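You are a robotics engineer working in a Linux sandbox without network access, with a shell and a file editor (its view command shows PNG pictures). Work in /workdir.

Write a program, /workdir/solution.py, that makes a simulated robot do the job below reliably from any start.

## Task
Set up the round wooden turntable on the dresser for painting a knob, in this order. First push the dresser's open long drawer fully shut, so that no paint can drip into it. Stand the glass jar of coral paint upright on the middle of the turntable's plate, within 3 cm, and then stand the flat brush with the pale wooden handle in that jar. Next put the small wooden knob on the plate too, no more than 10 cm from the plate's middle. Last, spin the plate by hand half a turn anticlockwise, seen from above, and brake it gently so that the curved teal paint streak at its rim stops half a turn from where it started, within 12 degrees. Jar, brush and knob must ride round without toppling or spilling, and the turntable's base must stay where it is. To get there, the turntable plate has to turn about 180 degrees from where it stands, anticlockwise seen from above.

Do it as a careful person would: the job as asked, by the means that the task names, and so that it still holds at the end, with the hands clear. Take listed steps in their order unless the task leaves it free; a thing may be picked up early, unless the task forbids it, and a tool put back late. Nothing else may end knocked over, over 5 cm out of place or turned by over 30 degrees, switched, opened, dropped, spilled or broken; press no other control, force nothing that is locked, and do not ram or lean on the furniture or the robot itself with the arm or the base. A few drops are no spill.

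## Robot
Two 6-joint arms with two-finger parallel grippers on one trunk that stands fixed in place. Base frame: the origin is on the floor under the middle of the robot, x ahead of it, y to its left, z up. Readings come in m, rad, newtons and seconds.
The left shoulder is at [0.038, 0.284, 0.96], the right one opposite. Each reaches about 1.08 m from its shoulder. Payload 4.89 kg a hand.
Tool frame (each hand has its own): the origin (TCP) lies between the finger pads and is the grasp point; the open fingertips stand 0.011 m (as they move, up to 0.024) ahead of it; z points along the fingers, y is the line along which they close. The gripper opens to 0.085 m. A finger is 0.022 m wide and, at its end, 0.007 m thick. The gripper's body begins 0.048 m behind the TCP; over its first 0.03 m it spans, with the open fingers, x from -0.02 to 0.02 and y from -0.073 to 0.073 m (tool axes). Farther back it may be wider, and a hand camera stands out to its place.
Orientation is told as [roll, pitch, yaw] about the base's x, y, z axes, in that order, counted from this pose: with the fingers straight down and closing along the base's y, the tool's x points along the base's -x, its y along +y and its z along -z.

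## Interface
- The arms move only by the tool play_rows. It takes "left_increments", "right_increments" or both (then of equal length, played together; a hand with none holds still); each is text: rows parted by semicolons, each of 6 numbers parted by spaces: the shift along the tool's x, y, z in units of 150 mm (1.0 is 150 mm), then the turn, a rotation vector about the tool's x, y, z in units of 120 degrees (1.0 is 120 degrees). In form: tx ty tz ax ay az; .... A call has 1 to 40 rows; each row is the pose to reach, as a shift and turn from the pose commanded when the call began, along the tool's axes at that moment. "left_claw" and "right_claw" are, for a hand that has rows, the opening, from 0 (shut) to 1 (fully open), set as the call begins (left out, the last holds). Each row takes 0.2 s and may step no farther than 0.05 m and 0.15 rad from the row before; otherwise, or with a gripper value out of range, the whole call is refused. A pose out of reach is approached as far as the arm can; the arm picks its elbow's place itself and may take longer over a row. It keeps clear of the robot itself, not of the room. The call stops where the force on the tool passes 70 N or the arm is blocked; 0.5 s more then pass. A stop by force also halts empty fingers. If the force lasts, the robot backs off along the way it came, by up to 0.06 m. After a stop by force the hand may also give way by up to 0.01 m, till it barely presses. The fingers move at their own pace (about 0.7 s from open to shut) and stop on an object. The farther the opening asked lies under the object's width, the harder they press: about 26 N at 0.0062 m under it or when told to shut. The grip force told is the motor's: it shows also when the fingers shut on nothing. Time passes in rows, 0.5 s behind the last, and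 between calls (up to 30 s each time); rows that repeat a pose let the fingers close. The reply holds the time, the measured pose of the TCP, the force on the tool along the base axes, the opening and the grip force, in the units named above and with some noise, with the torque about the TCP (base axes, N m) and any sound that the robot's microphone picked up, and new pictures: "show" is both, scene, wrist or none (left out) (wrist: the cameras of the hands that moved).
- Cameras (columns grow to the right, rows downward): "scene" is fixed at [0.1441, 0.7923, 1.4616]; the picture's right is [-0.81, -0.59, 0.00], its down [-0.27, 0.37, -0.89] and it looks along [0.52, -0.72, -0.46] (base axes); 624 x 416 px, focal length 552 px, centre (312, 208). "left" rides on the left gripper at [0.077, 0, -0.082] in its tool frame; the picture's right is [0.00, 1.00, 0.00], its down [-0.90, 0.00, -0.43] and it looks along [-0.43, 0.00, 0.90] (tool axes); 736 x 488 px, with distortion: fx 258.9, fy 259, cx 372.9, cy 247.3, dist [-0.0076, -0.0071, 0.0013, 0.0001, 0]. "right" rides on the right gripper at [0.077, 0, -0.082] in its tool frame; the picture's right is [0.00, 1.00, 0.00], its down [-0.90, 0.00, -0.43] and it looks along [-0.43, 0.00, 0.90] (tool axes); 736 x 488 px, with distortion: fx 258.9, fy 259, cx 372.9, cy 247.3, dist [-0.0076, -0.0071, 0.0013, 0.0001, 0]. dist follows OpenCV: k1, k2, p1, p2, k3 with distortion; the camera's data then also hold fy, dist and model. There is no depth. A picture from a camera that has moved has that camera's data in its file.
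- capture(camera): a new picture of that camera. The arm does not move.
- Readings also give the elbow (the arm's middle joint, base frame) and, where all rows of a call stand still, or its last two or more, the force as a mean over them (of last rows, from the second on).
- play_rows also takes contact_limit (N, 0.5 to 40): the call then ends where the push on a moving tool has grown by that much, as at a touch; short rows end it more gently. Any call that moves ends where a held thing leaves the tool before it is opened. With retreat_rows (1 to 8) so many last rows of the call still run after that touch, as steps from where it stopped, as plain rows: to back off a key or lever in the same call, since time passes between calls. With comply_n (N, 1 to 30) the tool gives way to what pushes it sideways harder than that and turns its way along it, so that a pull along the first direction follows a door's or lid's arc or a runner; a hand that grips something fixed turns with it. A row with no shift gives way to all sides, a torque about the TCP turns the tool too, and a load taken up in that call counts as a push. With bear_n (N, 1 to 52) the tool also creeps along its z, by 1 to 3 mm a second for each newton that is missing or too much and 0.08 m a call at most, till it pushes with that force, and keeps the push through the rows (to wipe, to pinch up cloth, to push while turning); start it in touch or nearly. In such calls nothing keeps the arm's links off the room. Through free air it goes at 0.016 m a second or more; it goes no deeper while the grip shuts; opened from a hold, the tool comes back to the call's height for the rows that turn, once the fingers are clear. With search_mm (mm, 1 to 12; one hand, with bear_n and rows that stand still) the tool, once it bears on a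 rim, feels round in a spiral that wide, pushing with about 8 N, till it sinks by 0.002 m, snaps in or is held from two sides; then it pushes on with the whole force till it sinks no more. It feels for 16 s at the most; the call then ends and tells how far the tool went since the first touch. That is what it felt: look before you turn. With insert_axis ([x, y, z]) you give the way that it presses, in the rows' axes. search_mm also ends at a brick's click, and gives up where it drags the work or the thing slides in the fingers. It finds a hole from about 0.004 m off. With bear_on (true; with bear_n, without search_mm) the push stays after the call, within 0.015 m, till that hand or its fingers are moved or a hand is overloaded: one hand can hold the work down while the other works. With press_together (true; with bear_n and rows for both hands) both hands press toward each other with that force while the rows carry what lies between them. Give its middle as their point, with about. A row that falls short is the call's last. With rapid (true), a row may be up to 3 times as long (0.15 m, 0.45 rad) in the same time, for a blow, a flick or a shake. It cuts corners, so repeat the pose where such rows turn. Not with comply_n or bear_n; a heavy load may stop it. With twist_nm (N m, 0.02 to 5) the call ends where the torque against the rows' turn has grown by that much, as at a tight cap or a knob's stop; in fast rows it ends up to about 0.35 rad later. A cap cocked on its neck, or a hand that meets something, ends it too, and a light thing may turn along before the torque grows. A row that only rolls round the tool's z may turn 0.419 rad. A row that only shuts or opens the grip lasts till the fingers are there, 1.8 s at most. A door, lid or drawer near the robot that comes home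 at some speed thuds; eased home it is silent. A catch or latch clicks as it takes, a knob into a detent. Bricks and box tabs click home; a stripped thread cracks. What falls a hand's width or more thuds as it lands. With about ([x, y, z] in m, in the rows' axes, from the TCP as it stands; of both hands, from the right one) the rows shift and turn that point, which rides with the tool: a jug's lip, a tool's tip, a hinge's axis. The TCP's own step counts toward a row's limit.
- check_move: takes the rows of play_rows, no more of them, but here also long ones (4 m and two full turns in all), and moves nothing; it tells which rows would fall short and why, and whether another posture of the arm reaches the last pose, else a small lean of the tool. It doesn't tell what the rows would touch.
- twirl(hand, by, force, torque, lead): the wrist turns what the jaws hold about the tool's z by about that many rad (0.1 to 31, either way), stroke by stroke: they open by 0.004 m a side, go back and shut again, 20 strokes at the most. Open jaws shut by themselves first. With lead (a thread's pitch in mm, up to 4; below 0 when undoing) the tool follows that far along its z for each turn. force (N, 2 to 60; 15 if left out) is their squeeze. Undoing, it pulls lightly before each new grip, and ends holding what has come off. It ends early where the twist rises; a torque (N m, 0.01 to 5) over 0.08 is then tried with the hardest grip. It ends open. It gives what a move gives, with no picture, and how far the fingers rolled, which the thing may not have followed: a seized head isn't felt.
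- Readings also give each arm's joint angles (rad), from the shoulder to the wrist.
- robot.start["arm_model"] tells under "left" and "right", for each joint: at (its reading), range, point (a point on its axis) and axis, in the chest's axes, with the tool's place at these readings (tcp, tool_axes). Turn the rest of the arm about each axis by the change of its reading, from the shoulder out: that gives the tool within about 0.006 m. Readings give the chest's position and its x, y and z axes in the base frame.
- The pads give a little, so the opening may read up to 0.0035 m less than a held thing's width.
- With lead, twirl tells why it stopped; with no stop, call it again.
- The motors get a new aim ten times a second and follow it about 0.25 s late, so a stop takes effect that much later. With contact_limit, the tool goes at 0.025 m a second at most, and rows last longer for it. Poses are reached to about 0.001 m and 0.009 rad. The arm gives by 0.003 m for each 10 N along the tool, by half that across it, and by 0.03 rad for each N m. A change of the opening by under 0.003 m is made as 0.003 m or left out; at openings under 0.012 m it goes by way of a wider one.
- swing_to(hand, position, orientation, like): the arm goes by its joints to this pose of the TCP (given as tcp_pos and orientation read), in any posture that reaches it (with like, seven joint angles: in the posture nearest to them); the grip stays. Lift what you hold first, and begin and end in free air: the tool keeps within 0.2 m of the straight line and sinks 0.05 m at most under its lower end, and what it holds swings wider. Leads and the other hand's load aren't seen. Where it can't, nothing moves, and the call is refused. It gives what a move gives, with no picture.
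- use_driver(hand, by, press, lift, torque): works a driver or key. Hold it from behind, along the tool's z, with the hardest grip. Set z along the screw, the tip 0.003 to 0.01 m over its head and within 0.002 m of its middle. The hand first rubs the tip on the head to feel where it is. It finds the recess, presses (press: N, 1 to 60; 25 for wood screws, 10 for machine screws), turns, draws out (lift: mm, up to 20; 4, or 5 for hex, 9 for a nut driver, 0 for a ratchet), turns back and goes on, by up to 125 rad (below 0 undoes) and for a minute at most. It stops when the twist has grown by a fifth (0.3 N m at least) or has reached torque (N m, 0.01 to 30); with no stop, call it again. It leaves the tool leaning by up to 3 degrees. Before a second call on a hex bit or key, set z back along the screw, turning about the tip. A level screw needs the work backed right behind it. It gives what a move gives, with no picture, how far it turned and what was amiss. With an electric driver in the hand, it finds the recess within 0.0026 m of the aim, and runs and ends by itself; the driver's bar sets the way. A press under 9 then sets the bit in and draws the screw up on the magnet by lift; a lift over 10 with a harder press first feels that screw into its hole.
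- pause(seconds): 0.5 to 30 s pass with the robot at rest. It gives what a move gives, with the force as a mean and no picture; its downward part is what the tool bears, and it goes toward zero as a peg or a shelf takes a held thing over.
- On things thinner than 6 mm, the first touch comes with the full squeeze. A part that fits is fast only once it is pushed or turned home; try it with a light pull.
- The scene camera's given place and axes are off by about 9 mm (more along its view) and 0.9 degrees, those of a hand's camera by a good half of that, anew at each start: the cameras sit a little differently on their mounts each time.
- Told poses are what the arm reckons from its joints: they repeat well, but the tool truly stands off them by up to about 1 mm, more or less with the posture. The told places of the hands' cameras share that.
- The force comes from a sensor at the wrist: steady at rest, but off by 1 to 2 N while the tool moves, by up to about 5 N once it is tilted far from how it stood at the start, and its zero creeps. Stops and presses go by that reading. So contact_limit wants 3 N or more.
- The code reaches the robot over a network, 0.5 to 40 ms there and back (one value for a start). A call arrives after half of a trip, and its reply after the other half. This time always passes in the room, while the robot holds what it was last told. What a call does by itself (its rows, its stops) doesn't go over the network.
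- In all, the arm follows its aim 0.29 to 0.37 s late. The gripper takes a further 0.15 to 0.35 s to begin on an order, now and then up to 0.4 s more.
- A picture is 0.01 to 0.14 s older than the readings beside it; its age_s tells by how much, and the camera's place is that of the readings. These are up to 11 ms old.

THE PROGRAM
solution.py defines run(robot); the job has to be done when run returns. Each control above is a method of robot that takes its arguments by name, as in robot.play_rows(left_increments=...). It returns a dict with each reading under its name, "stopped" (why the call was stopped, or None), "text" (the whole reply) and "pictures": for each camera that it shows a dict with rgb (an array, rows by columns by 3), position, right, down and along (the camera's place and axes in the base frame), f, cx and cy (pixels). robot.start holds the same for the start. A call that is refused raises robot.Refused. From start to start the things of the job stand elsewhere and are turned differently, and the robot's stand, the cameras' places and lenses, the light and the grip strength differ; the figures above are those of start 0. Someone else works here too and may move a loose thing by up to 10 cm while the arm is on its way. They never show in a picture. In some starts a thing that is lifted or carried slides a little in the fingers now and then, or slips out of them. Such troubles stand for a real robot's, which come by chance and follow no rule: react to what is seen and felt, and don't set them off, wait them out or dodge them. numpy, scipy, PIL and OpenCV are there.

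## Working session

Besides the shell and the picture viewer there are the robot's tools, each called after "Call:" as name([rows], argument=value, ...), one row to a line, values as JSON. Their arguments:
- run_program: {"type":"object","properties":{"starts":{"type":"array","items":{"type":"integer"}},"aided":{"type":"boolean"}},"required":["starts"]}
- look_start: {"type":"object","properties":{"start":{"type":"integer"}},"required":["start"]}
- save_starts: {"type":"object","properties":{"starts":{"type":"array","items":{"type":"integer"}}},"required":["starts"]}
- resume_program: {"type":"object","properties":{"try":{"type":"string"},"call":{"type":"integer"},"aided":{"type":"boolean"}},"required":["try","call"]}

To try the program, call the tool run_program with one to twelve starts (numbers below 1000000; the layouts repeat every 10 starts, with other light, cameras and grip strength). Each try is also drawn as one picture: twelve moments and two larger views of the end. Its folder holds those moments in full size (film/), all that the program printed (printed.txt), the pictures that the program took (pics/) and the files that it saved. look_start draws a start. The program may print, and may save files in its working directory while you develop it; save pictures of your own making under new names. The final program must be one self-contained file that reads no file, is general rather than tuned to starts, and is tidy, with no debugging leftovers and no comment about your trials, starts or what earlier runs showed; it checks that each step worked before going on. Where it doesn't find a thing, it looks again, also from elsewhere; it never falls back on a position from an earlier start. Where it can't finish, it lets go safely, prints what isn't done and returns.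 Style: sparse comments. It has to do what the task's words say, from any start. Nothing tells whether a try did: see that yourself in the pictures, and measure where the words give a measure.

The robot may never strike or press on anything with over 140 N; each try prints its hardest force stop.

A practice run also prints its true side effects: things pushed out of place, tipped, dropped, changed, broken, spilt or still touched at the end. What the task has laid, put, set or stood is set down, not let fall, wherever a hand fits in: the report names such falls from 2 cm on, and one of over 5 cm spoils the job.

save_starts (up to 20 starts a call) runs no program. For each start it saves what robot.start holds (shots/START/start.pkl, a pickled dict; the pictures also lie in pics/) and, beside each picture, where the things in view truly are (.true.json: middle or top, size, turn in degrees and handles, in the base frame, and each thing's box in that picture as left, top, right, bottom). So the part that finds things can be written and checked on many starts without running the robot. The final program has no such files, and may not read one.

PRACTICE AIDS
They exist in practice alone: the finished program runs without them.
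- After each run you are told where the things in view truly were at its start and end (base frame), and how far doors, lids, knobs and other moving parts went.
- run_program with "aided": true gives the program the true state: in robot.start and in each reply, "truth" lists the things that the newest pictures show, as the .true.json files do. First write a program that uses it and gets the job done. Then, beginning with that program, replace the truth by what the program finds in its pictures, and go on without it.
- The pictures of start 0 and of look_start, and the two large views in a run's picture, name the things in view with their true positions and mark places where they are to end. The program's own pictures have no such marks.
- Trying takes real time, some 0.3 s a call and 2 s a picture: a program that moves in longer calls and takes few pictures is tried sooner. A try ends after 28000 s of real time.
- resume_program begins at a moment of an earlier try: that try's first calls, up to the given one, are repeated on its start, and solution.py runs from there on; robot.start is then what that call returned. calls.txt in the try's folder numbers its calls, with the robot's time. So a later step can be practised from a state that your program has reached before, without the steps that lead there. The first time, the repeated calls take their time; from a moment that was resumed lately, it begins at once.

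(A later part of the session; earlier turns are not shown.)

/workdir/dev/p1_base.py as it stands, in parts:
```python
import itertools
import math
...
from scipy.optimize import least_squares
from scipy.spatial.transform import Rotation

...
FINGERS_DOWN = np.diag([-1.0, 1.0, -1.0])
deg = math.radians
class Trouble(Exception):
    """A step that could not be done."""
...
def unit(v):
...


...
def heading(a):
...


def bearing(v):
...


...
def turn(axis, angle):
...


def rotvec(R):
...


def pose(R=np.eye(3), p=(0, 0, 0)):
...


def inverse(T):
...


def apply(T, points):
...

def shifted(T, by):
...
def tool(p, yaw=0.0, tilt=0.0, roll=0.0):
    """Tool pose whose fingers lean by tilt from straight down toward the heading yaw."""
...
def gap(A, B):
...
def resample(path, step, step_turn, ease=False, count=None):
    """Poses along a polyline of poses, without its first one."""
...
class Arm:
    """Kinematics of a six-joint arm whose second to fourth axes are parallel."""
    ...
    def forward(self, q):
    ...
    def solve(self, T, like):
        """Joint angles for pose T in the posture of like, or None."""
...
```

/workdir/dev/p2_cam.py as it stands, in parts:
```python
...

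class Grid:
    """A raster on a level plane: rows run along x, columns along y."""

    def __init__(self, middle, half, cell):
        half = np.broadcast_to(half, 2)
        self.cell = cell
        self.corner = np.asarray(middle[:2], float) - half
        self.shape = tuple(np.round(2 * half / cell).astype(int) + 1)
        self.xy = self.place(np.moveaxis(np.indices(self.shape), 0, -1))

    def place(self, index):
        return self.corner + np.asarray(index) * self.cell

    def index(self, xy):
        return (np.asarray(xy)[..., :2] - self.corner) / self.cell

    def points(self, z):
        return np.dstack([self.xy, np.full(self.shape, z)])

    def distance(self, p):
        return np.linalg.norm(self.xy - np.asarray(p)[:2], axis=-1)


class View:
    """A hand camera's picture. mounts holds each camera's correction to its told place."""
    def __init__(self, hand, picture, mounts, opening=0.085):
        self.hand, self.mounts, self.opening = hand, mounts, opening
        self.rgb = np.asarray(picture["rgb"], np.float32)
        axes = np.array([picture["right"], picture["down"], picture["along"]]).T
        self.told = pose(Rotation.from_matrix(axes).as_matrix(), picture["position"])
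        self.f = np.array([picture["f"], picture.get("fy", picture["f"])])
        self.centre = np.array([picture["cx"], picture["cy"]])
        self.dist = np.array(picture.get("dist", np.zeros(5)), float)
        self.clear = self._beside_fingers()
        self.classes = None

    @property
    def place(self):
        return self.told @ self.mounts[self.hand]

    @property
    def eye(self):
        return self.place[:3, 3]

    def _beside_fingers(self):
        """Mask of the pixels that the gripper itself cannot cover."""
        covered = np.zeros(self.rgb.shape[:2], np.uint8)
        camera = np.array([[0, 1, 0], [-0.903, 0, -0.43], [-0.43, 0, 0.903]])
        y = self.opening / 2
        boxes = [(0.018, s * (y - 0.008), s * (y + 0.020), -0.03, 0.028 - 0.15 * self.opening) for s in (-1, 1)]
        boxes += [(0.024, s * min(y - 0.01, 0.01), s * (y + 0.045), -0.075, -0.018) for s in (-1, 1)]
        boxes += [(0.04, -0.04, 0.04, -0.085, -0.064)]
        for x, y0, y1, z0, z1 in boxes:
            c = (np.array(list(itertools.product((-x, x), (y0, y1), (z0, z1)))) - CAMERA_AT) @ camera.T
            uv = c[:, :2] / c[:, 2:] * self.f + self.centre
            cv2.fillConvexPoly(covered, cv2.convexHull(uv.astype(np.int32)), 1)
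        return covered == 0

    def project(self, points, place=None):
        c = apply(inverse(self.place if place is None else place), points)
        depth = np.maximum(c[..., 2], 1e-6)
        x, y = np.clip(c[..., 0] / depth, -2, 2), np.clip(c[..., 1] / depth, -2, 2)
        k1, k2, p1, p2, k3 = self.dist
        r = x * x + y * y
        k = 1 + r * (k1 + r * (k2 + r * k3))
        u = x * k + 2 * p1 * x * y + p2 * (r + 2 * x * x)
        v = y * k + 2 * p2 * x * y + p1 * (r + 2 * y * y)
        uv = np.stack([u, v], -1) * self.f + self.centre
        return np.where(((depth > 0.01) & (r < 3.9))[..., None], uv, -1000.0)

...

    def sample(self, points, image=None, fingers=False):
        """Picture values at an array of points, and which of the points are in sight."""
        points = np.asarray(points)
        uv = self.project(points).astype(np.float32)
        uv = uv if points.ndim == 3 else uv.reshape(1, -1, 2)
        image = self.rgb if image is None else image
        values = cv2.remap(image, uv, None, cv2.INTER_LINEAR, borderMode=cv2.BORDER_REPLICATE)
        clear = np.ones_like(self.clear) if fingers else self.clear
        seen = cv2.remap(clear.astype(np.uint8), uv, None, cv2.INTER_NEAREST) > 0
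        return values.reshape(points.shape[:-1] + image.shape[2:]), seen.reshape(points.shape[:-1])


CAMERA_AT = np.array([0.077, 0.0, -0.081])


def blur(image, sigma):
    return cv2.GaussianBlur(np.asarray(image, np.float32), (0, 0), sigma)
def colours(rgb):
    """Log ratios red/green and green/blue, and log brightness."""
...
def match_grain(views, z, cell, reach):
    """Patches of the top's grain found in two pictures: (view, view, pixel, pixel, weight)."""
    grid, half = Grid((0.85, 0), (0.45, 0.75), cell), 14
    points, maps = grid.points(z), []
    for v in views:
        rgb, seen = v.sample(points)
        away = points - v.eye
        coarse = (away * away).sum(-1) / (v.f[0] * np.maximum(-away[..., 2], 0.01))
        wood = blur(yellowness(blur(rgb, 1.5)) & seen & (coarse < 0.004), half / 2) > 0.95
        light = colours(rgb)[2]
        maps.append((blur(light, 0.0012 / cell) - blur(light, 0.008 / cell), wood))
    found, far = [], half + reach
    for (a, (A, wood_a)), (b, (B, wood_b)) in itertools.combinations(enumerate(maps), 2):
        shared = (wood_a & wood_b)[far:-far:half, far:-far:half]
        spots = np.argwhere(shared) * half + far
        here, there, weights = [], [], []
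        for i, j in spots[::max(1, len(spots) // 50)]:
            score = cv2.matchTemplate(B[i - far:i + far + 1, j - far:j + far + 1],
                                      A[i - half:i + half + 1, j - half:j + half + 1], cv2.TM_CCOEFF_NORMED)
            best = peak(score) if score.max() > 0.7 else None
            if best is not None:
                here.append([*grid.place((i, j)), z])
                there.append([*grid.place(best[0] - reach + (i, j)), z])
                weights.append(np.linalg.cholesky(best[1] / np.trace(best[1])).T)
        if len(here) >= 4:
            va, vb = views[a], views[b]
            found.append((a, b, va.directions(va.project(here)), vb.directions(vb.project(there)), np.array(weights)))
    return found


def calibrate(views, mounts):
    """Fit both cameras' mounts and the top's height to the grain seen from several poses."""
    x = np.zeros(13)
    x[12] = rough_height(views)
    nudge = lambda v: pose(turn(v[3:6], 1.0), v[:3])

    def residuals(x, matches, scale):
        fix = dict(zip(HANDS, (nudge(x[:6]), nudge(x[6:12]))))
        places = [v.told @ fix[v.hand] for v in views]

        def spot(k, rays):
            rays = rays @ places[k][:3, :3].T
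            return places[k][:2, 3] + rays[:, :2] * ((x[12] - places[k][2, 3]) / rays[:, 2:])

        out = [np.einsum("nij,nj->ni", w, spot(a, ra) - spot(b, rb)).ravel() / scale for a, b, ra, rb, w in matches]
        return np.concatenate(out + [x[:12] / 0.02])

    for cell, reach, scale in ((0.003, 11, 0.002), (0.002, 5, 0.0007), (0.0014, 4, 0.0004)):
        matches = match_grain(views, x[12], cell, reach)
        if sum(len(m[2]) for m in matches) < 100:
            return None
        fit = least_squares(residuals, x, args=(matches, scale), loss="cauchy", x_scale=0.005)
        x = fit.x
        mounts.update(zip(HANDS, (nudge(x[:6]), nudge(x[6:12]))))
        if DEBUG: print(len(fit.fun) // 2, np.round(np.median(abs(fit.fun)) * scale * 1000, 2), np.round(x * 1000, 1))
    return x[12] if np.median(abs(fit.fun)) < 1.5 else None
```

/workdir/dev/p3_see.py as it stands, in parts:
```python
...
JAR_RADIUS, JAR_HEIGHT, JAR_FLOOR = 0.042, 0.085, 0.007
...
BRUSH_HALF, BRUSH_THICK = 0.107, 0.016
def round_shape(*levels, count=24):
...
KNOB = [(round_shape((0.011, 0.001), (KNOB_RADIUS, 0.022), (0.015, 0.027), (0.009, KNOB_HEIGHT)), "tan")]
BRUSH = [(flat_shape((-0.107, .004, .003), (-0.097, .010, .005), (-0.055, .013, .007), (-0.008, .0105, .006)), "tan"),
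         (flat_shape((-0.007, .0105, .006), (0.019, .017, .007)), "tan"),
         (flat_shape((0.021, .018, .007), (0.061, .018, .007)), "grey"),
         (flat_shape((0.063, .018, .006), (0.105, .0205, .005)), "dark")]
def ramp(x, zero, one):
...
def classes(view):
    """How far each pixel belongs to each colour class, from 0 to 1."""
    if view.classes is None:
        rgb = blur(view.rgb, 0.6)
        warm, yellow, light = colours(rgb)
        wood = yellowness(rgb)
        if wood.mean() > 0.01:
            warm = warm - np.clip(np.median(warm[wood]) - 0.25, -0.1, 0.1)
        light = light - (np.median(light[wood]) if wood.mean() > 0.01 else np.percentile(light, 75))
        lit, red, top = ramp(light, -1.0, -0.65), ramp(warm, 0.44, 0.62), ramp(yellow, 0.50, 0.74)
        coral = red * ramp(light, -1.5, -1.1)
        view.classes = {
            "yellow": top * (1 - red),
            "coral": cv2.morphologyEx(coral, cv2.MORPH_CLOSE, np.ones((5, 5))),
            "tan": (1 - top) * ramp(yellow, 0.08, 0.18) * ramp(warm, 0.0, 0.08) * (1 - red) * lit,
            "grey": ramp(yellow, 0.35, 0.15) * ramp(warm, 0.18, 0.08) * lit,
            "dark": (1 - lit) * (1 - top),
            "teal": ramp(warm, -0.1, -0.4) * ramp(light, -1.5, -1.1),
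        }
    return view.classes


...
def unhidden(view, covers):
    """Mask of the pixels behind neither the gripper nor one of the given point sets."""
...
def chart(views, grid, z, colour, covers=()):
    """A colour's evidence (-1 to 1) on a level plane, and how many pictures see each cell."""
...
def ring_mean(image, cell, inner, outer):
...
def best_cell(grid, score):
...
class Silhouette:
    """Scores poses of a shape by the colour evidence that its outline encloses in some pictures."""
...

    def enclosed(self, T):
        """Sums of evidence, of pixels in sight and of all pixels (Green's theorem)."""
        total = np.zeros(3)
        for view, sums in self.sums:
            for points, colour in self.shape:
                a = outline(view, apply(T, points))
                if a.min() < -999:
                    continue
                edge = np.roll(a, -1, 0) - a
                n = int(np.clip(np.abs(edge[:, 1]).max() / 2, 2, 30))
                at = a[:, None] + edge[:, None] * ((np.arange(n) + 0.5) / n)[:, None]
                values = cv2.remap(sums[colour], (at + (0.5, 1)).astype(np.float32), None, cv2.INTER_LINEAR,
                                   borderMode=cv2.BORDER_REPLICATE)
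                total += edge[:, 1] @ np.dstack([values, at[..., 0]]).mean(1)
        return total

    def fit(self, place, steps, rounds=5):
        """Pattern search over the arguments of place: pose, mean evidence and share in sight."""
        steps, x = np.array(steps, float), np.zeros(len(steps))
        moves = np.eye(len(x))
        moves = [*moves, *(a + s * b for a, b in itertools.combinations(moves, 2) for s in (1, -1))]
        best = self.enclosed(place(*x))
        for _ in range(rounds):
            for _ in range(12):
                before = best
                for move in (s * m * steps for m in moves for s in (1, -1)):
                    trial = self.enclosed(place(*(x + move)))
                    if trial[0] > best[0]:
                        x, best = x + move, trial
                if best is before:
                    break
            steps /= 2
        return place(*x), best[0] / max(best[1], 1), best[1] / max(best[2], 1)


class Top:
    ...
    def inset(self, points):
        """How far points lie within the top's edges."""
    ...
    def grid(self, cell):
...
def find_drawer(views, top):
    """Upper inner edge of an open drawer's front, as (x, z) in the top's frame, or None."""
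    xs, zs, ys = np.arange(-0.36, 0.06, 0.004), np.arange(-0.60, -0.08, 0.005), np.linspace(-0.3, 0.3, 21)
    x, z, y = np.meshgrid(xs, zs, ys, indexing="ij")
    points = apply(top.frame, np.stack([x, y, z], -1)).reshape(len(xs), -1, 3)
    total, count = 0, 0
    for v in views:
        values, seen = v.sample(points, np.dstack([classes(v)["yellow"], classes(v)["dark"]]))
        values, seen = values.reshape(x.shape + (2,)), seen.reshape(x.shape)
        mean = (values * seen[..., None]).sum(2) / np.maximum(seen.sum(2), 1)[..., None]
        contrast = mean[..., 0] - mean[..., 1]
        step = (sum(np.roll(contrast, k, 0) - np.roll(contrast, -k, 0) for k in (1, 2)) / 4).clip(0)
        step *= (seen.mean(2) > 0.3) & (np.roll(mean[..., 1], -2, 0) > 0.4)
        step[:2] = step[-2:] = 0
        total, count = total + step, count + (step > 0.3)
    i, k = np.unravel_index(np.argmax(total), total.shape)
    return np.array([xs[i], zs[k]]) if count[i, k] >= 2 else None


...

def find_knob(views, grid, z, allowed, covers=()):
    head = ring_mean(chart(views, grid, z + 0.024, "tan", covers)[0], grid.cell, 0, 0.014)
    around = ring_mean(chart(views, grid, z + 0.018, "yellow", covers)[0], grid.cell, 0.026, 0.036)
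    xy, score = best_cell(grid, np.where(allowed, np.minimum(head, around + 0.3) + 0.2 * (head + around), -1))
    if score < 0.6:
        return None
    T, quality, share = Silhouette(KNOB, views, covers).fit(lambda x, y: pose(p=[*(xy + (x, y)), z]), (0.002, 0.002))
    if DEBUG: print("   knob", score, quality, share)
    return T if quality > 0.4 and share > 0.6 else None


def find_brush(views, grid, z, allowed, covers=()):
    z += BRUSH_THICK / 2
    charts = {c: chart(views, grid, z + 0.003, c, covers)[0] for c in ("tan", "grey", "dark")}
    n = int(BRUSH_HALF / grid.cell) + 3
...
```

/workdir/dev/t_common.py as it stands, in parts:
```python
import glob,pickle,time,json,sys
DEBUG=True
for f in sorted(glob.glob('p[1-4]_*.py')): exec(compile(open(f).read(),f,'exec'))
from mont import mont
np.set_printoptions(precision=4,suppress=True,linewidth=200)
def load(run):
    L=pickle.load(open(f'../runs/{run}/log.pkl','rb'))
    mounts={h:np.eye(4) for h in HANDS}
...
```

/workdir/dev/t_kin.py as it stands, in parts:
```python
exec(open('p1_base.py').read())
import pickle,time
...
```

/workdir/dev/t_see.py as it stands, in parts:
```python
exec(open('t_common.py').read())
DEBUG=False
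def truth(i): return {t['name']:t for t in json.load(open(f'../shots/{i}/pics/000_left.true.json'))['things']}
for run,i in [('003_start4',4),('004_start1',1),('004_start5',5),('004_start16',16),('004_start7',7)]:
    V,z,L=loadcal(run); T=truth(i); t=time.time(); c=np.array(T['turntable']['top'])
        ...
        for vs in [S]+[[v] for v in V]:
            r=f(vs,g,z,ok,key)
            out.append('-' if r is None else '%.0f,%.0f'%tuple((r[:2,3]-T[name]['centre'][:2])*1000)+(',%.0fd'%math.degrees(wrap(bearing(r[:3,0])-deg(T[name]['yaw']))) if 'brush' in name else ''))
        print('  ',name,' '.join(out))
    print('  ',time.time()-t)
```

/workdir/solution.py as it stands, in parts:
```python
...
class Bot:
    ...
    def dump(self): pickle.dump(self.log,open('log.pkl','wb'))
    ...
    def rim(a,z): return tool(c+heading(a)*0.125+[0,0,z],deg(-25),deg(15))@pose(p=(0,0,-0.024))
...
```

View /tmp/a.png

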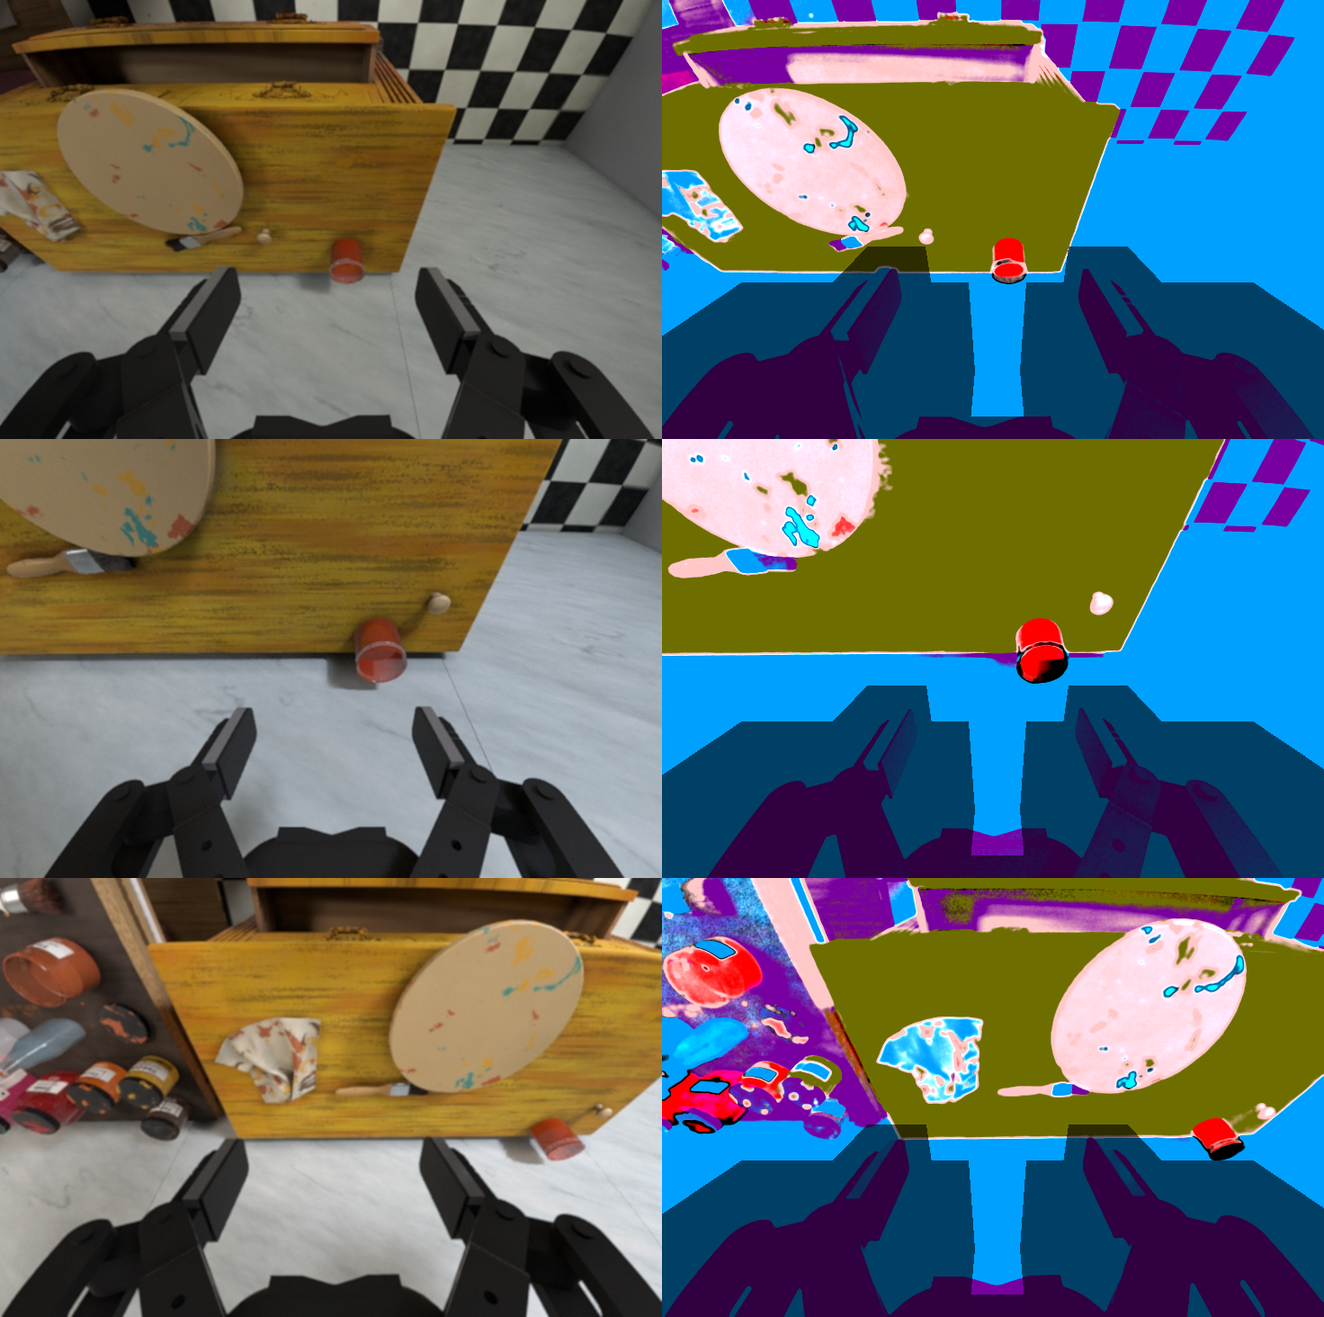

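```bash
cd /workdir/dev; python3 - <<'EOF'
import re
s=open('p2_cam.py').read()
a=s.index("        self.clear = self._beside_fingers()"); b=s.index("    @property\n    def place")
s=s[:a]+"        self.classes = None\n\n"+s[b:]
a=s.index("    def _beside_fingers"); b=s.index("    def project")
s=s[:a]+'''    @functools.cached_property
    def clear(self):
        """Mask of the pixels that don't show the camera's own gripper."""
        near = np.zeros(self.rgb.shape[:2], np.uint8)
        y = self.opening / 2
        boxes = [(0.014, s * (y - 0.003), s * (y + 0.018), -0.03, tip_ahead(self.opening) + 0.004) for s in (-1, 1)]
        boxes += [(0.022, s * min(y, 0.01), s * (y + 0.045), -0.075, -0.018) for s in (-1, 1)]
        boxes += [(0.04, -0.04, 0.04, -0.085, -0.064)]
        for x, y0, y1, z0, z1 in boxes:
            uv = self.project(list(itertools.product((-x, x), (y0, y1), (z0, z1))), CAMERA @ self.mounts[self.hand])
            cv2.fillConvexPoly(near, cv2.convexHull(uv[uv[:, 0] > -999].astype(np.int32)), 1)
        warm, yellow, light = colours(blur(self.rgb, 1))
        drab = (warm + yellow < 0.25) | (light < 3.9)
        return cv2.dilate(near & drab, np.ones((5, 5))) == 0

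'''+s[b:]
s=s.replace('''    def sample(self, points, image=None, fingers=False):''','''    def sample(self, points, image=None):''')
s=s.replace('''        clear = np.ones_like(self.clear) if fingers else self.clear
        seen = cv2.remap(clear.astype''','''        seen = cv2.remap(self.clear.astype''')
s=s.replace("\n\nCAMERA_AT = np.array([0.077, 0.0, -0.081])\n","")
s=s.replace("class Grid:",'''CAMERA = pose(np.array([[0, 1, 0], [-0.9028, 0, -0.43], [-0.43, 0, 0.9028]]).T, (0.077, 0, -0.081))


def tip_ahead(opening):
    return 0.024 - 0.013 * (max(opening, 0) / 0.085) ** 2.7


class Grid:''')
s=s.replace("    return x[12] if np.median","    for v in views:\n        del v.clear\n    return x[12] if np.median")
open('p2_cam.py','w').write(s)
s=open('p1_base.py').read(); s=s.replace("import itertools","import functools\nimport itertools"); open('p1_base.py','w').write(s)

s=open('p3_see.py').read()
s=s.replace("lit, red, top = ramp(light, -1.0, -0.65), ramp(warm, 0.44, 0.62), ramp(yellow, 0.50, 0.74)",
"lit, top = ramp(light, -1.0, -0.65), ramp(yellow, 0.50, 0.74)\n        red = ramp(warm - 0.35 * yellow, 0.17, 0.30)")
s=s.replace('''            "teal":''','''            "shade": ramp(light, -0.35, -0.7),
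            "teal":''')
s=s.replace('classes(v)["yellow"], classes(v)["dark"]]','classes(v)["yellow"], classes(v)["shade"]]')
s=s.replace("contrast = mean[..., 0] - mean[..., 1]","contrast = mean[..., 0] * (1 - mean[..., 1]) - mean[..., 1]")
a=s.index("def find_knob"); b=s.index("def find_brush")
s=s[:a]+'''def find_knob(views, grid, z, allowed, covers=()):
    head = ring_mean(chart(views, grid, z + 0.024, "tan", covers)[0], grid.cell, 0, 0.014)
    wood, count = chart(views, grid, z + 0.018, "yellow", covers)
    wood, known = wood * allowed, (count > 0.5) * allowed.astype(np.float32)
    around = ring_mean(wood, grid.cell, 0.025, 0.035) / np.maximum(ring_mean(known, grid.cell, 0.025, 0.035), 0.4)
    xy, score = best_cell(grid, np.where(allowed, np.minimum(head, around) + 0.1 * (head + around), -1))
    if score < 0.75:
        return None
    T, quality, share = Silhouette(KNOB, views, covers).fit(lambda x, y: pose(p=[*(xy + (x, y)), z]), (0.002, 0.002))
    if DEBUG: print("   knob", score, quality, share)
    return T if quality > 0.5 and share > 0.7 else None


'''+s[b:]
open('p3_see.py','w').write(s)
s=open('t_see.py').read()
s=s.replace("def truth(i): return {t['name']:t for t in json.load(open(f'../shots/{i}/pics/000_left.true.json'))['things']}\n","")
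s=s.replace("DEBUG=False","DEBUG=True\nimport builtins\nlast=[]\ndef print(*a):\n    if a[0].startswith('   '): last[:]=a[1:]\n    else: builtins.print(*a)")
s=s.replace("r=f(vs,g,z,ok,key)","last[:]=[]; r=f(vs,g,z,ok,key)")
s=s.replace("        print('  ',name","            if last and (r is None or np.linalg.norm(r[:2,3]-T[name]['centre'][:2])>0.006 or len(vs)>1): out[-1]+='[%.2f %.2f %.2f]'%tuple(last)\n        print('  ',name")
open('t_see.py','w').write(s)
EOF
python3 t_see.py
```

```text
Traceback (most recent call last):
  File "/workdir/dev/t_see.py", line 12, in <module>
    top=find_top(S,z); p=find_plate(S,top)
  File "p3_see.py", line 164, in find_top
    evidence, count = chart(views, grid, z, "yellow")
                      ~~~~~^^^^^^^^^^^^^^^^^^^^^^^^^^
  File "p3_see.py", line 78, in chart
    both, seen = v.sample(grid.points(z), np.dstack([classes(v)[colour], unhidden(v, covers)]))
                                                                         ~~~~~~~~^^^^^^^^^^^
  File "p3_see.py", line 67, in unhidden
    mask = view.clear.astype(np.uint8)
           ^^^^^^^^^^
  File "p2_cam.py", line 66, in clear
    cv2.fillConvexPoly(near, cv2.convexHull(uv[uv[:, 0] > -999].astype(np.int32)), 1)
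    ~~~~~~~~~~~~~~~~~~^^^^^^^^^^^^^^^^^^^^^^^^^^^^^^^^^^^^^^^^^^^^^^^^^^^^^^^^^^^^^^^
cv2.error: OpenCV(4.12.0) /io/opencv/modules/imgproc/src/drawing.cpp:2404: error: (-215:Assertion failed) points.checkVector(2, CV_32S) >= 0 in function 'fillConvexPoly'
```

```bash
cd /workdir/dev; python3 - <<'EOF'
s=open('p2_cam.py').read()
s=s.replace('''            uv = self.project(list(itertools.product((-x, x), (y0, y1), (z0, z1))), CAMERA @ self.mounts[self.hand])
            cv2.fillConvexPoly(near, cv2.convexHull(uv[uv[:, 0] > -999].astype(np.int32)), 1)
''','''            c = apply(inverse(CAMERA @ self.mounts[self.hand]), list(itertools.product((-x, x), (y0, y1), (z0, z1))))
            uv = c[:, :2] / np.maximum(c[:, 2:], 0.003) * self.f + self.centre
            cv2.fillConvexPoly(near, cv2.convexHull(uv.astype(np.int32)), 1)
''')
s=s.replace('''    def project(self, points, place=None):
        c = apply(inverse(self.place if place is None else place), points)''','''    def project(self, points):
        c = apply(inverse(self.place), points)''')
open('p2_cam.py','w').write(s)
EOF
python3 t_see.py
```

```text
003_start4 top [-0.119  -0.0025  0.9036] 0.0001 0.469 1.033 plate [ 0.429   0.749  -1.3765] drawer [-0.048 -0.245] [-0.048 -0.26 ]
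   mixing jar -0,1[0.96 0.94 0.87] -0,1 -[0.41 0.91 0.31] -0,1 - -1,1 1,6[1.00 0.94 0.99] 1,2 - 0,1 - -1,1 -[0.40 0.89 0.31]
   wooden knob - 0,2 -95,-657[0.88 0.68 1.00] -0,4 -103,-655[0.89 0.64 1.00] 1,1 -[0.85 0.28 1.00] 0,1 -[0.88 0.43 1.00] -0,3 -[0.89 0.30 0.88] 1,2 -104,-657[0.88 0.63 1.00]
   flat brush 2,1,0d[0.70 0.77 0.89] 2,1,-0d 2,1,0d 1,-0,-1d 1,1,0d -[0.36 0.26 0.80] 4,1,0d - 1,1,0d -[0.32 0.97 0.40] 1,1,0d 1,-0,0d 1,1,0d
   14.129206895828247
004_start1 top [-0.1174  0.0002  0.9037] -0.0032 0.463 1.036 plate [-0.0638  0.5476 -1.3163] drawer [-0.052 -0.245] [-0.052 -0.255]
   mixing jar 0,1[0.99 0.90 0.81] -2,1 -1,-1 1,1 -[0.36 0.94 0.27] 2,0 0,3 0,1 -7,-16[0.71 0.81 0.58] -0,1 - 0,1 -2,-3 -0,1 - -0,0 -0,2
   wooden knob -[0.83 0.88 0.64] 2,-1 -[0.95 0.32 1.00] - -0,0 - - 1,-1 -1,1 0,-1 - 0,-1 -0,3 - - 0,-1 -0,1
   flat brush -0,2,-0d[0.71 0.78 0.73] 1,-1,1d -1,2,-1d 1,-0,-1d -[0.24 -0.02 0.43] -[0.53 0.34 1.00] -[0.51 0.26 1.00] -[0.28 0.89 0.48] -2,2,-0d 1,1,0d -1,3,-0d -[0.54 0.22 1.00] -1,4,-0d -[0.22 0.03 0.75] -[0.34 -0.10 1.00] 1,0,-0d -1,3,-0d
   17.682215452194214
004_start5 top [-0.1219  0.0007  0.903 ] 0.0018 0.463 1.03 plate [-0.5135 -0.5002 -1.9788] drawer [-0.048 -0.245] [-0.048 -0.245]
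   mixing jar -1,-0[1.00 0.93 0.78] 3,1 1,2 0,0 - 8,-0[1.00 0.96 1.00] -3,-4 1,1 -2,-2 -[0.34 1.05 0.26] - -1,0 -3,-6[1.00 0.88 0.91] -0,-0 - 1,-0 -3,-1
   wooden knob -0,1[0.92 0.89 0.74] -0,0 -0,1 0,0 236,-424[0.78 0.56 0.77] 2,-1 - -0,0 - 0,0 - 0,-0 -1,2 - - -0,0 -
   flat brush 5,-2,-1d[0.74 0.71 0.71] 8,-2,0d[0.70 0.69 0.84] 1,-1,-1d 6,-3,-0d[0.66 0.71 0.80] -[0.25 0.77 0.23] -[0.58 0.35 1.00] 0,-3,-1d 90,-26,-178d[0.33 0.76 0.55] 3,-2,-1d 6,-1,0d 4,-2,-1d 7,-2,-2d[0.71 0.68 0.86] 3,-2,-1d -[0.23 0.01 0.81] -[0.25 0.25 1.00] 6,-2,0d 2,-1,-1d
   17.263530254364014
004_start16 top [-0.114  -0.0005  0.9043] -0.0 0.463 1.033 plate [ 0.75    0.5    -0.7422] drawer [-0.056 -0.24 ] [-0.056 -0.24 ]
   mixing jar -0,-0[0.92 0.87 0.91] -0,0 -[0.89 0.70 0.95] -0,-1 - -1,-0 5,14[1.00 0.73 1.00] -0,1 - -1,-1 - - 0,5 -1,-2 - -1,-0 -
   wooden knob 0,1[0.78 0.85 0.77] 3,2 -250,-837[0.91 0.99 1.00] -1,-0 - 1,0 - 0,1 58,-312[0.75 0.76 0.82] 0,1 - -[0.85 0.39 1.00] - 1,-0 - 0,-0 -
   flat brush 2,4,0d[0.57 0.68 0.79] 2,1,0d 2,4,-0d 1,1,0d 1,4,1d -[0.56 0.27 1.00] -7,8,7d[0.82 0.64 1.00] -[0.22 0.90 0.36] 2,4,0d -[0.24 -0.11 0.47] 2,5,0d 0,-2,-1d 1,5,0d -[0.21 -0.01 0.79] -[0.26 -0.03 1.00] 1,0,1d 1,4,1d
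   17.264230728149414
004_start7 top [-0.1159 -0.0005  0.9029] 0.0037 0.461 1.039 plate [-2.0817  0.4704 -2.0578] drawer [-0.056 -0.24 ] [-0.056 -0.24 ]
   mixing jar -1,1[0.99 0.91 0.86] 0,0 -1,1 0,1 - -0,0 3,7[1.00 0.82 1.00] 0,1 -[0.58 0.84 0.47] -3,-1 - 3,-0 -1,0 -0,-0 - -0,-1 -2,3
   wooden knob - 1,1 -375,-956[0.98 1.01 1.00] 1,3 -[0.84 0.45 1.00] -3,-0 -[0.75 0.10 1.00] 0,2 -73,-638[0.86 0.55 1.00] -0,1 -74,-637[0.86 0.59 1.00] -364,-711[0.82 1.24 0.88] -74,-640[0.86 0.52 1.00] -0,2 - -1,2 -72,-632[0.87 0.73 1.00]
   flat brush 1,-1,-1d[0.37 0.64 0.75] 0,-4,0d 1,-0,-2d 0,-4,-0d 1,-2,-1d -[0.55 0.29 1.00] -[0.62 0.37 1.00] -312,202,-17d[0.28 0.43 0.87] 0,1,-1d -[0.33 0.94 0.48] 0,-1,-1d -1,-3,1d -0,0,-0d -[0.22 -0.06 1.00] -[0.21 0.13 0.61] 1,-4,-0d -0,-0,-0d
   17.70689296722412
```

```bash
cd /workdir/dev
python3 - <<'EOF'
s=open('p3_see.py').read()
# only pictures that really show the thing take part in a fit
s=s.replace('''    def enclosed(self, T):
        """Sums of evidence, of pixels in sight and of all pixels (Green's theorem)."""
        total = np.zeros(3)
        for view, sums in self.sums:
''','''    def enclosed(self, T, pictures=None):
        """Sums of evidence, of pixels in sight and of all pixels (Green's theorem)."""
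        total = np.zeros(3)
        for view, sums in pictures or self.sums:
''')
s=s.replace('''                if a.min() < -999:
                    continue
''','''                if a.min() < -999:
                    total[2] += 1000
                    continue
''')
s=s.replace('''        best = self.enclosed(place(*x))
        for _ in range(rounds):''','''        shares = [s[1] / max(s[2], 1) for s in (self.enclosed(place(*x), [p]) for p in self.sums)]
        pictures = [p for p, share in zip(self.sums, shares) if share >= 0.8 * max(shares)]
        best = self.enclosed(place(*x), pictures)
        for _ in range(rounds):''')
s=s.replace("trial = self.enclosed(place(*(x + move)))","trial = self.enclosed(place(*(x + move)), pictures)")
s=s.replace('''            "shade":''','''            "handle": np.maximum(coral, (1 - top) * ramp(yellow, 0.2, 0.3) * lit),
            "shade":''')
s+='''

def find_clutter(views, top, covers):
    """Places on the top that are taken by something other than the given things."""
    grid = top.grid(0.004)
    wood, count = chart(views, grid, top.z + 0.008, "yellow", covers)
    taken = ndimage.binary_opening((wood < -0.2) & (count > 1.5) & (top.inset(grid.xy) > 0.012), np.ones((3, 3)))
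    labels, _ = ndimage.label(taken)
    taken &= (np.bincount(labels.ravel()) * grid.cell ** 2 > 0.0025)[labels]
    return grid.xy[::3, ::3][taken[::3, ::3]]


def leaning_brush(jar, azimuth, lean, spin=0.0):
    """Pose of the brush with its tip on the jar's floor and its face on the rim."""
    R = turn(Z, azimuth) @ turn(Y, math.pi / 2 + lean) @ turn(X, spin)
    out = 0.027 - (JAR_HEIGHT - JAR_FLOOR) * math.tan(lean)
    tip = jar + heading(azimuth) * max(out, -0.028) + Z * (JAR_FLOOR + 0.005 * math.sin(lean))
    return pose(R, tip - BRUSH_HALF * R[:, 0])


def find_brush_in_jar(views, jar, covers):
    shape = Silhouette([(BRUSH[0][0], "handle")], views, covers)
    tries = itertools.product(np.radians(np.arange(0, 360, 6)), np.radians(np.arange(6, 42, 4)))
    a, lean = max(tries, key=lambda t: shape.enclosed(leaning_brush(jar, *t))[0])
    T, quality, share = shape.fit(lambda da, dl, x, y: shifted(leaning_brush(jar, a + da, lean + dl), (x, y, 0)),
                                  (0.05, 0.03, 0.002, 0.002), 3)
    if DEBUG: print("   brush in jar", math.degrees(a), math.degrees(lean), T[:3, 3], quality, share)
    return T if quality > 0.3 and share > 0.5 else None


def paint_marks(views, plate, covers=()):
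    """The teal marks on the plate by radius and angle, and which of those cells are in sight."""
    radii, angles = np.arange(0.05, 0.146, 0.003), np.radians(np.arange(360))
    points = plate + radii[:, None, None] * np.array([heading(a) for a in angles])
    total, count = 0, 0
    for v in views:
        both, seen = v.sample(points, np.dstack([classes(v)["teal"], unhidden(v, covers)]))
        weight = both[..., 1] * seen * (1 - v.sample(points, classes(v)["dark"])[0])
        total, count = total + both[..., 0] * weight, count + weight
    return blur(total / np.maximum(count, 0.5), 1.0), (count > 0.5).astype(float)


def turned_since(before, now):
    """Angle by which the marks have turned, or None where they don't match."""
    (a, seen_a), (b, seen_b) = before, now
    slide = lambda p, q: np.fft.irfft(np.conj(np.fft.rfft(p)) * np.fft.rfft(q)).sum(0)
    score = slide(a, b) / np.sqrt(np.maximum(slide(a * a, seen_b), 0.15 * (a * a).sum() + 1)
                                  * np.maximum(slide(seen_a, b * b), 1))
    best = np.argmax(score)
    if DEBUG: print("   marks", best, score[best], np.roll(score, -best)[15:-15].max())
    return deg(best) if score[best] > 0.6 else None
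'''
open('p3_see.py','w').write(s)
EOF
cat > p4_plan.py <<'EOF'


# ---------------------------------------------------------------- keeping clear

def box(frame, low, high):
    back, middle, half = inverse(frame), np.add(low, high) / 2, np.subtract(high, low) / 2

    def distance(points):
        d = np.abs(apply(back, points) - middle) - half
        return np.linalg.norm(np.maximum(d, 0), axis=1) + np.minimum(d.max(1), 0)
    return distance


def post(foot, radius, height):
    def distance(points):
        out = np.linalg.norm(points[:, :2] - foot[:2], axis=1) - radius
        up = np.abs(points[:, 2] - foot[2] - height / 2) - height / 2
        return np.hypot(np.maximum(out, 0), np.maximum(up, 0)) + np.minimum(np.maximum(out, up), 0)
    return distance


def beads(balls):
    return lambda points: (cdist(points, balls[:, :3]) - balls[:, 3]).min(1)


def carried(T, balls):
    return np.column_stack([apply(T, balls[:, :3]), balls[:, 3]])


def chain(a, b, radius, count):
    return np.column_stack([np.linspace(a, b, count), np.full(count, radius)])


# Bodies as rows of x, y, z and radius.
BALLS = {
    "jar": np.array([[*p, 0.004] for p in round_shape((0.038, 0.004), (0.038, 0.04), (0.038, 0.081), count=16)]),
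    "knob": np.array([[0, 0, 0.019, 0.017], [0, 0, 0.010, 0.010]]),
    "brush": np.vstack([chain((-0.099, 0, 0), (0.0, 0, 0), 0.008, 9)]
                       + [chain((0.02, y, 0), (0.099, y, 0), 0.008, 7) for y in (-0.012, 0.012)]),
}


@functools.lru_cache(None)
def gripper_balls(opening):
    tip, y = tip_ahead(opening), opening / 2
    balls = [(0, 0, -0.068, 0.022), (0, 0, -0.105, 0.044), (0, 0, -0.135, 0.044),
             (0.084, 0, -0.095, 0.035), (0.055, 0, -0.122, 0.022)]
    for s in (-1, 1):
        balls += [(x, s * (y + 0.0045), z, 0.003) for x in (-0.009, 0.009) for z in (tip - 0.003, tip - 0.015)]
        balls += [(0, s * (y + 0.011), tip - 0.036, 0.013), (0, s * (y + 0.015), -0.04, 0.018),
                  (0, s * (0.03 + 0.6 * y), -0.063, 0.022)]
    return np.array(balls)


def arm_balls(arm):
    """For each joint from the shoulder's lift on, the link that it moves."""
    p, n, z = arm.point, arm.axis[1], arm.tcp[:3, 2]
    upper_end = p[2] + n * ((p[1] - p[2]) @ n)
    return {1: np.vstack([chain((p[1] + upper_end) / 2, upper_end, 0.062, 4), [[*upper_end, 0.08]]]),
            2: np.vstack([[[*p[2], 0.075]], chain(p[2], p[3], 0.052, 8)]),
            3: chain(p[3] - 0.025 * unit(p[4] - p[3]), p[4], 0.055, 4),
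            4: chain(p[4] - 0.015 * unit(arm.wrist - p[4]), arm.wrist, 0.055, 3),
            5: chain(arm.wrist - 0.025 * z, arm.wrist + 0.08 * z, 0.052, 3)}


def clearance(solids, balls, skip=()):
    return min((f(balls[:, :3]) - balls[:, 3]).min() for name, f in solids.items() if name not in skip)


# ---------------------------------------------------------------- hands

class Slipped(Trouble):
    """The held thing has left the fingers."""


class Hand:
    """Moves one arm and keeps track of the pose it was last told."""

    def __init__(self, name, robot, readings, mounts):
        self.name, self.robot, self.readings, self.mounts = name, robot, readings, mounts
        chest = pose(Rotation.from_matrix(np.array(readings["chest axes"]).T).as_matrix(), readings["chest position"])
        self.arm = Arm(readings["arm_model"][name], chest)
        self.links = arm_balls(self.arm)
        self.side = 1 if name == "left" else -1
        self.home = tool((0.44, 0.40 * self.side, 1.2), deg(-30) * self.side, deg(25))
        self.aim, self.opening = self.tcp, 0.085
        self.holds, self.grip = None, None

    def read(self, key):
        return np.array(self.readings[f"{self.name}_{key}"])

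    @property
    def tcp(self):
        return pose(Rotation.from_euler("xyz", self.read("orientation")).as_matrix() @ FINGERS_DOWN, self.read("tcp_pos"))

    @property
    def joints(self):
        return self.read("joint angles")[Arm.REAL]

    def toward(self, p):
        return bearing(np.asarray(p) - self.arm.base) + deg(10) * self.side

    def reach(self, T):
        """Joint angles for T that keep away from the stretched elbow and the flat wrist."""
        q = self.arm.solve(T, self.arm.rest)
        return q if q is not None and q[2] > 0.24 and 0.3 < abs(q[4]) < 2.8 else None

    def balls(self, q):
        frames = self.arm.frames(q)
        return np.vstack([carried(frames[k], balls) for k, balls in self.links.items()])

    def body(self):
        return np.vstack([self.balls(self.joints), carried(self.tcp, gripper_balls(self.opening))])

    def rows(self, poses):
        steps = [inverse(self.aim) @ T for T in poses]
        return "; ".join(" ".join(f"{v:.5f}" for v in (*S[:3, 3] / 0.15, *rotvec(S[:3, :3]) / deg(120))) for S in steps)

    def note(self, poses, stopped):
        """Update the aim after a call with these rows."""
        if not stopped:
            self.aim = poses[-1]
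        elif "row's line" in stopped:
            here = self.tcp
            self.aim = min(resample([self.aim, *poses], 0.0004, 0.004), key=lambda T: np.dot(gap(T, here), (1, 0.02)))
        else:
            self.aim = self.tcp

    def play(self, poses, opening=None, **options):
        """Play poses as rows; returns why the arm stopped early, or None."""
        if opening is not None:
            self.opening = opening
            options[f"{self.name}_claw"] = opening / 0.085
        for i in range(0, len(poses), 40):
            part = poses[i:i + 40]
            reply = self.robot.play_rows(**{f"{self.name}_increments": self.rows(part)}, **options)
            self.readings.update(reply)
            self.note(part, reply["stopped"])
            if DEBUG: print("     .", self.name[0], reply["time"], self.tcp[:3, 3], self.read("contact_force"), self.read("opening"), (reply["stopped"] or "")[:75])
            if reply["stopped"]:
                if self.holds and "left the tool" in reply["stopped"]:
                    raise Slipped(f"the {self.holds} slipped out of the fingers")
                return reply["stopped"]
        return None

    def move(self, *path, step=0.04, opening=None, ease=False):
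        """Move through free air."""
        stopped = self.play(resample([self.aim, *path], step, 3 * step, ease), opening)
        self.settle(stopped)

    def settle(self, stopped):
        off, turned = gap(self.aim, self.tcp)
        if stopped or off > 0.02 or turned > 0.1:
            self.play(resample([self.aim, self.tcp], 0.04, 0.12))
            raise Trouble(f"the {self.name} arm didn't get to its place ({stopped or 'out of reach'})")
        if off > 0.002 or turned > 0.012:
            self.aim = self.tcp

    def feel(self, goal, force, step=0.002):
        """Move toward goal until something is touched; returns whether it was."""
        return self.play(resample([self.aim, goal], step, 0.03), contact_limit=force) is not None

    def set_fingers(self, opening):
        self.play([self.aim], opening)
        return float(self.read("opening"))

    def look(self):
        picture = self.robot.capture(camera=self.name)["pictures"][self.name]
        if DEBUG: LOG.append(dict(hand=self.name, pic=picture, opening=float(self.read("opening")), time=self.readings["time"], tcp=self.tcp))
        return View(self.name, picture, self.mounts, float(self.read("opening")))


def move_together(hands, goals):
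    count = max(len(resample([h.aim, g], 0.04, 0.12)) for h, g in zip(hands, goals))
    paths = [resample([h.aim, g], 0.04, 0.12, count=count) for h, g in zip(hands, goals)]
    reply = hands[0].robot.play_rows(**{f"{h.name}_increments": h.rows(p) for h, p in zip(hands, paths)})
    hands[0].readings.update(reply)
    for h, p in zip(hands, paths):
        h.note(p, reply["stopped"])
    for h in hands:
        h.settle(reply["stopped"])


class Planner:
    """Checks poses and paths of one hand against a set of solids."""

    def __init__(self, hand, solids):
        self.hand, self.solids = hand, solids

    def room(self, T, opening, load=None, skip=(), q=None):
        """Least clearance of arm, gripper and load at T; -1 where T is out of reach."""
        q = self.hand.reach(T) if q is None else q
        if q is None:
            return -1.0
        balls = gripper_balls(opening) if load is None else np.vstack([gripper_balls(opening), load])
        return min(clearance(self.solids, carried(T, balls), skip), clearance(self.solids, self.hand.balls(q)) - 0.005)

    def line(self, path, opening, load=None, skip=()):
        """Least clearance along straight moves through the poses of path."""
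        least, before = 1.0, None
        for T in [path[0], *resample(path, 0.015, 0.1)]:
            q = self.hand.reach(T)
            if q is None or (before is not None and np.abs(q - before).max() > 0.6):
                return -1.0
            least, before = min(least, self.room(T, opening, load, skip, q)), q
            if least < -0.02:
                break
        return least

    def route(self, start, goal, opening, load=None):
        """Poses of a free way from start to goal by the joints, or None."""
        hand, arm = self.hand, self.hand.arm
        first, last = arm.solve(start, arm.rest), hand.reach(goal)
        if first is None or last is None:
            return None
        wanted = min(0.02, self.room(start, opening, load, q=first) - 0.003, self.room(goal, opening, load) - 0.003)
        raised = lambda T, up, back: shifted(T, Z * up - back * heading(hand.toward(T[:3, 3])))
        ways = [[]]
        for by in ((0.06, 0.02), (0.14, 0.06), (0.2, 0.18)):
            ways += [[raised(start, *by)], [raised(goal, *by)], [raised(start, *by), raised(goal, *by)]]
        ways += [[hand.home], [raised(start, 0.14, 0.06), hand.home, raised(goal, 0.14, 0.06)]]
        for way in ways:
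            stops = [first, *map(hand.reach, way), last]
            if any(q is None for q in stops):
                continue
            qs = [q for a, b in zip(stops, stops[1:]) for q in np.linspace(a, b, int(np.abs(b - a).max() / 0.05) + 2)[1:]]
            if all(self.room(arm.forward(q), opening, load, q=q) >= wanted for q in qs):
                return [*map(arm.forward, qs[:-1]), goal]
        return None
EOF
sed -i 's/^from scipy.spatial.transform/from scipy.spatial.distance import cdist\nfrom scipy.spatial.transform/' p1_base.py
cat > build.py <<'EOF'
import glob,sys,re
src=''.join(open(f).read() for f in sorted(glob.glob('/workdir/dev/p[1-9]_*.py')))
if 'final' in sys.argv:
    src=''.join(l for l in src.splitlines(True) if not re.match(r'\s*if DEBUG',l))
    assert 'DEBUG' not in src and 'LOG' not in src
else:
    src+=open('/workdir/dev/x_debug.py').read()
    for a in sys.argv[1:]: src+=open(a).read()
compile(src,'s','exec')
open('/workdir/solution.py','w').write(src); print(len(src.splitlines()),'lines')
EOF
cat > x_debug.py <<'EOF'


DEBUG = True
LOG = []
import pickle, sys, io
np.set_printoptions(precision=4, suppress=True, linewidth=200)
_run = run
_out = open("trace.txt", "w")
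_print = print
def print(*a):
    a = [round(float(v), 3) if isinstance(v, (float, np.floating)) else v for v in a]
    _print(*a, file=_out, flush=True)
    if not str(a[0]).startswith("  "):
        _print(*a)
JOB = []
def run(robot):
    try:
        _run(robot)
    finally:
        pickle.dump(LOG, open("log.pkl", "wb"))
        if JOB and hasattr(JOB[0], "top"):
            pickle.dump((JOB[0].mounts, JOB[0].top.z), open("cal.pkl", "wb"))
EOF
```

```text
(no output)
```

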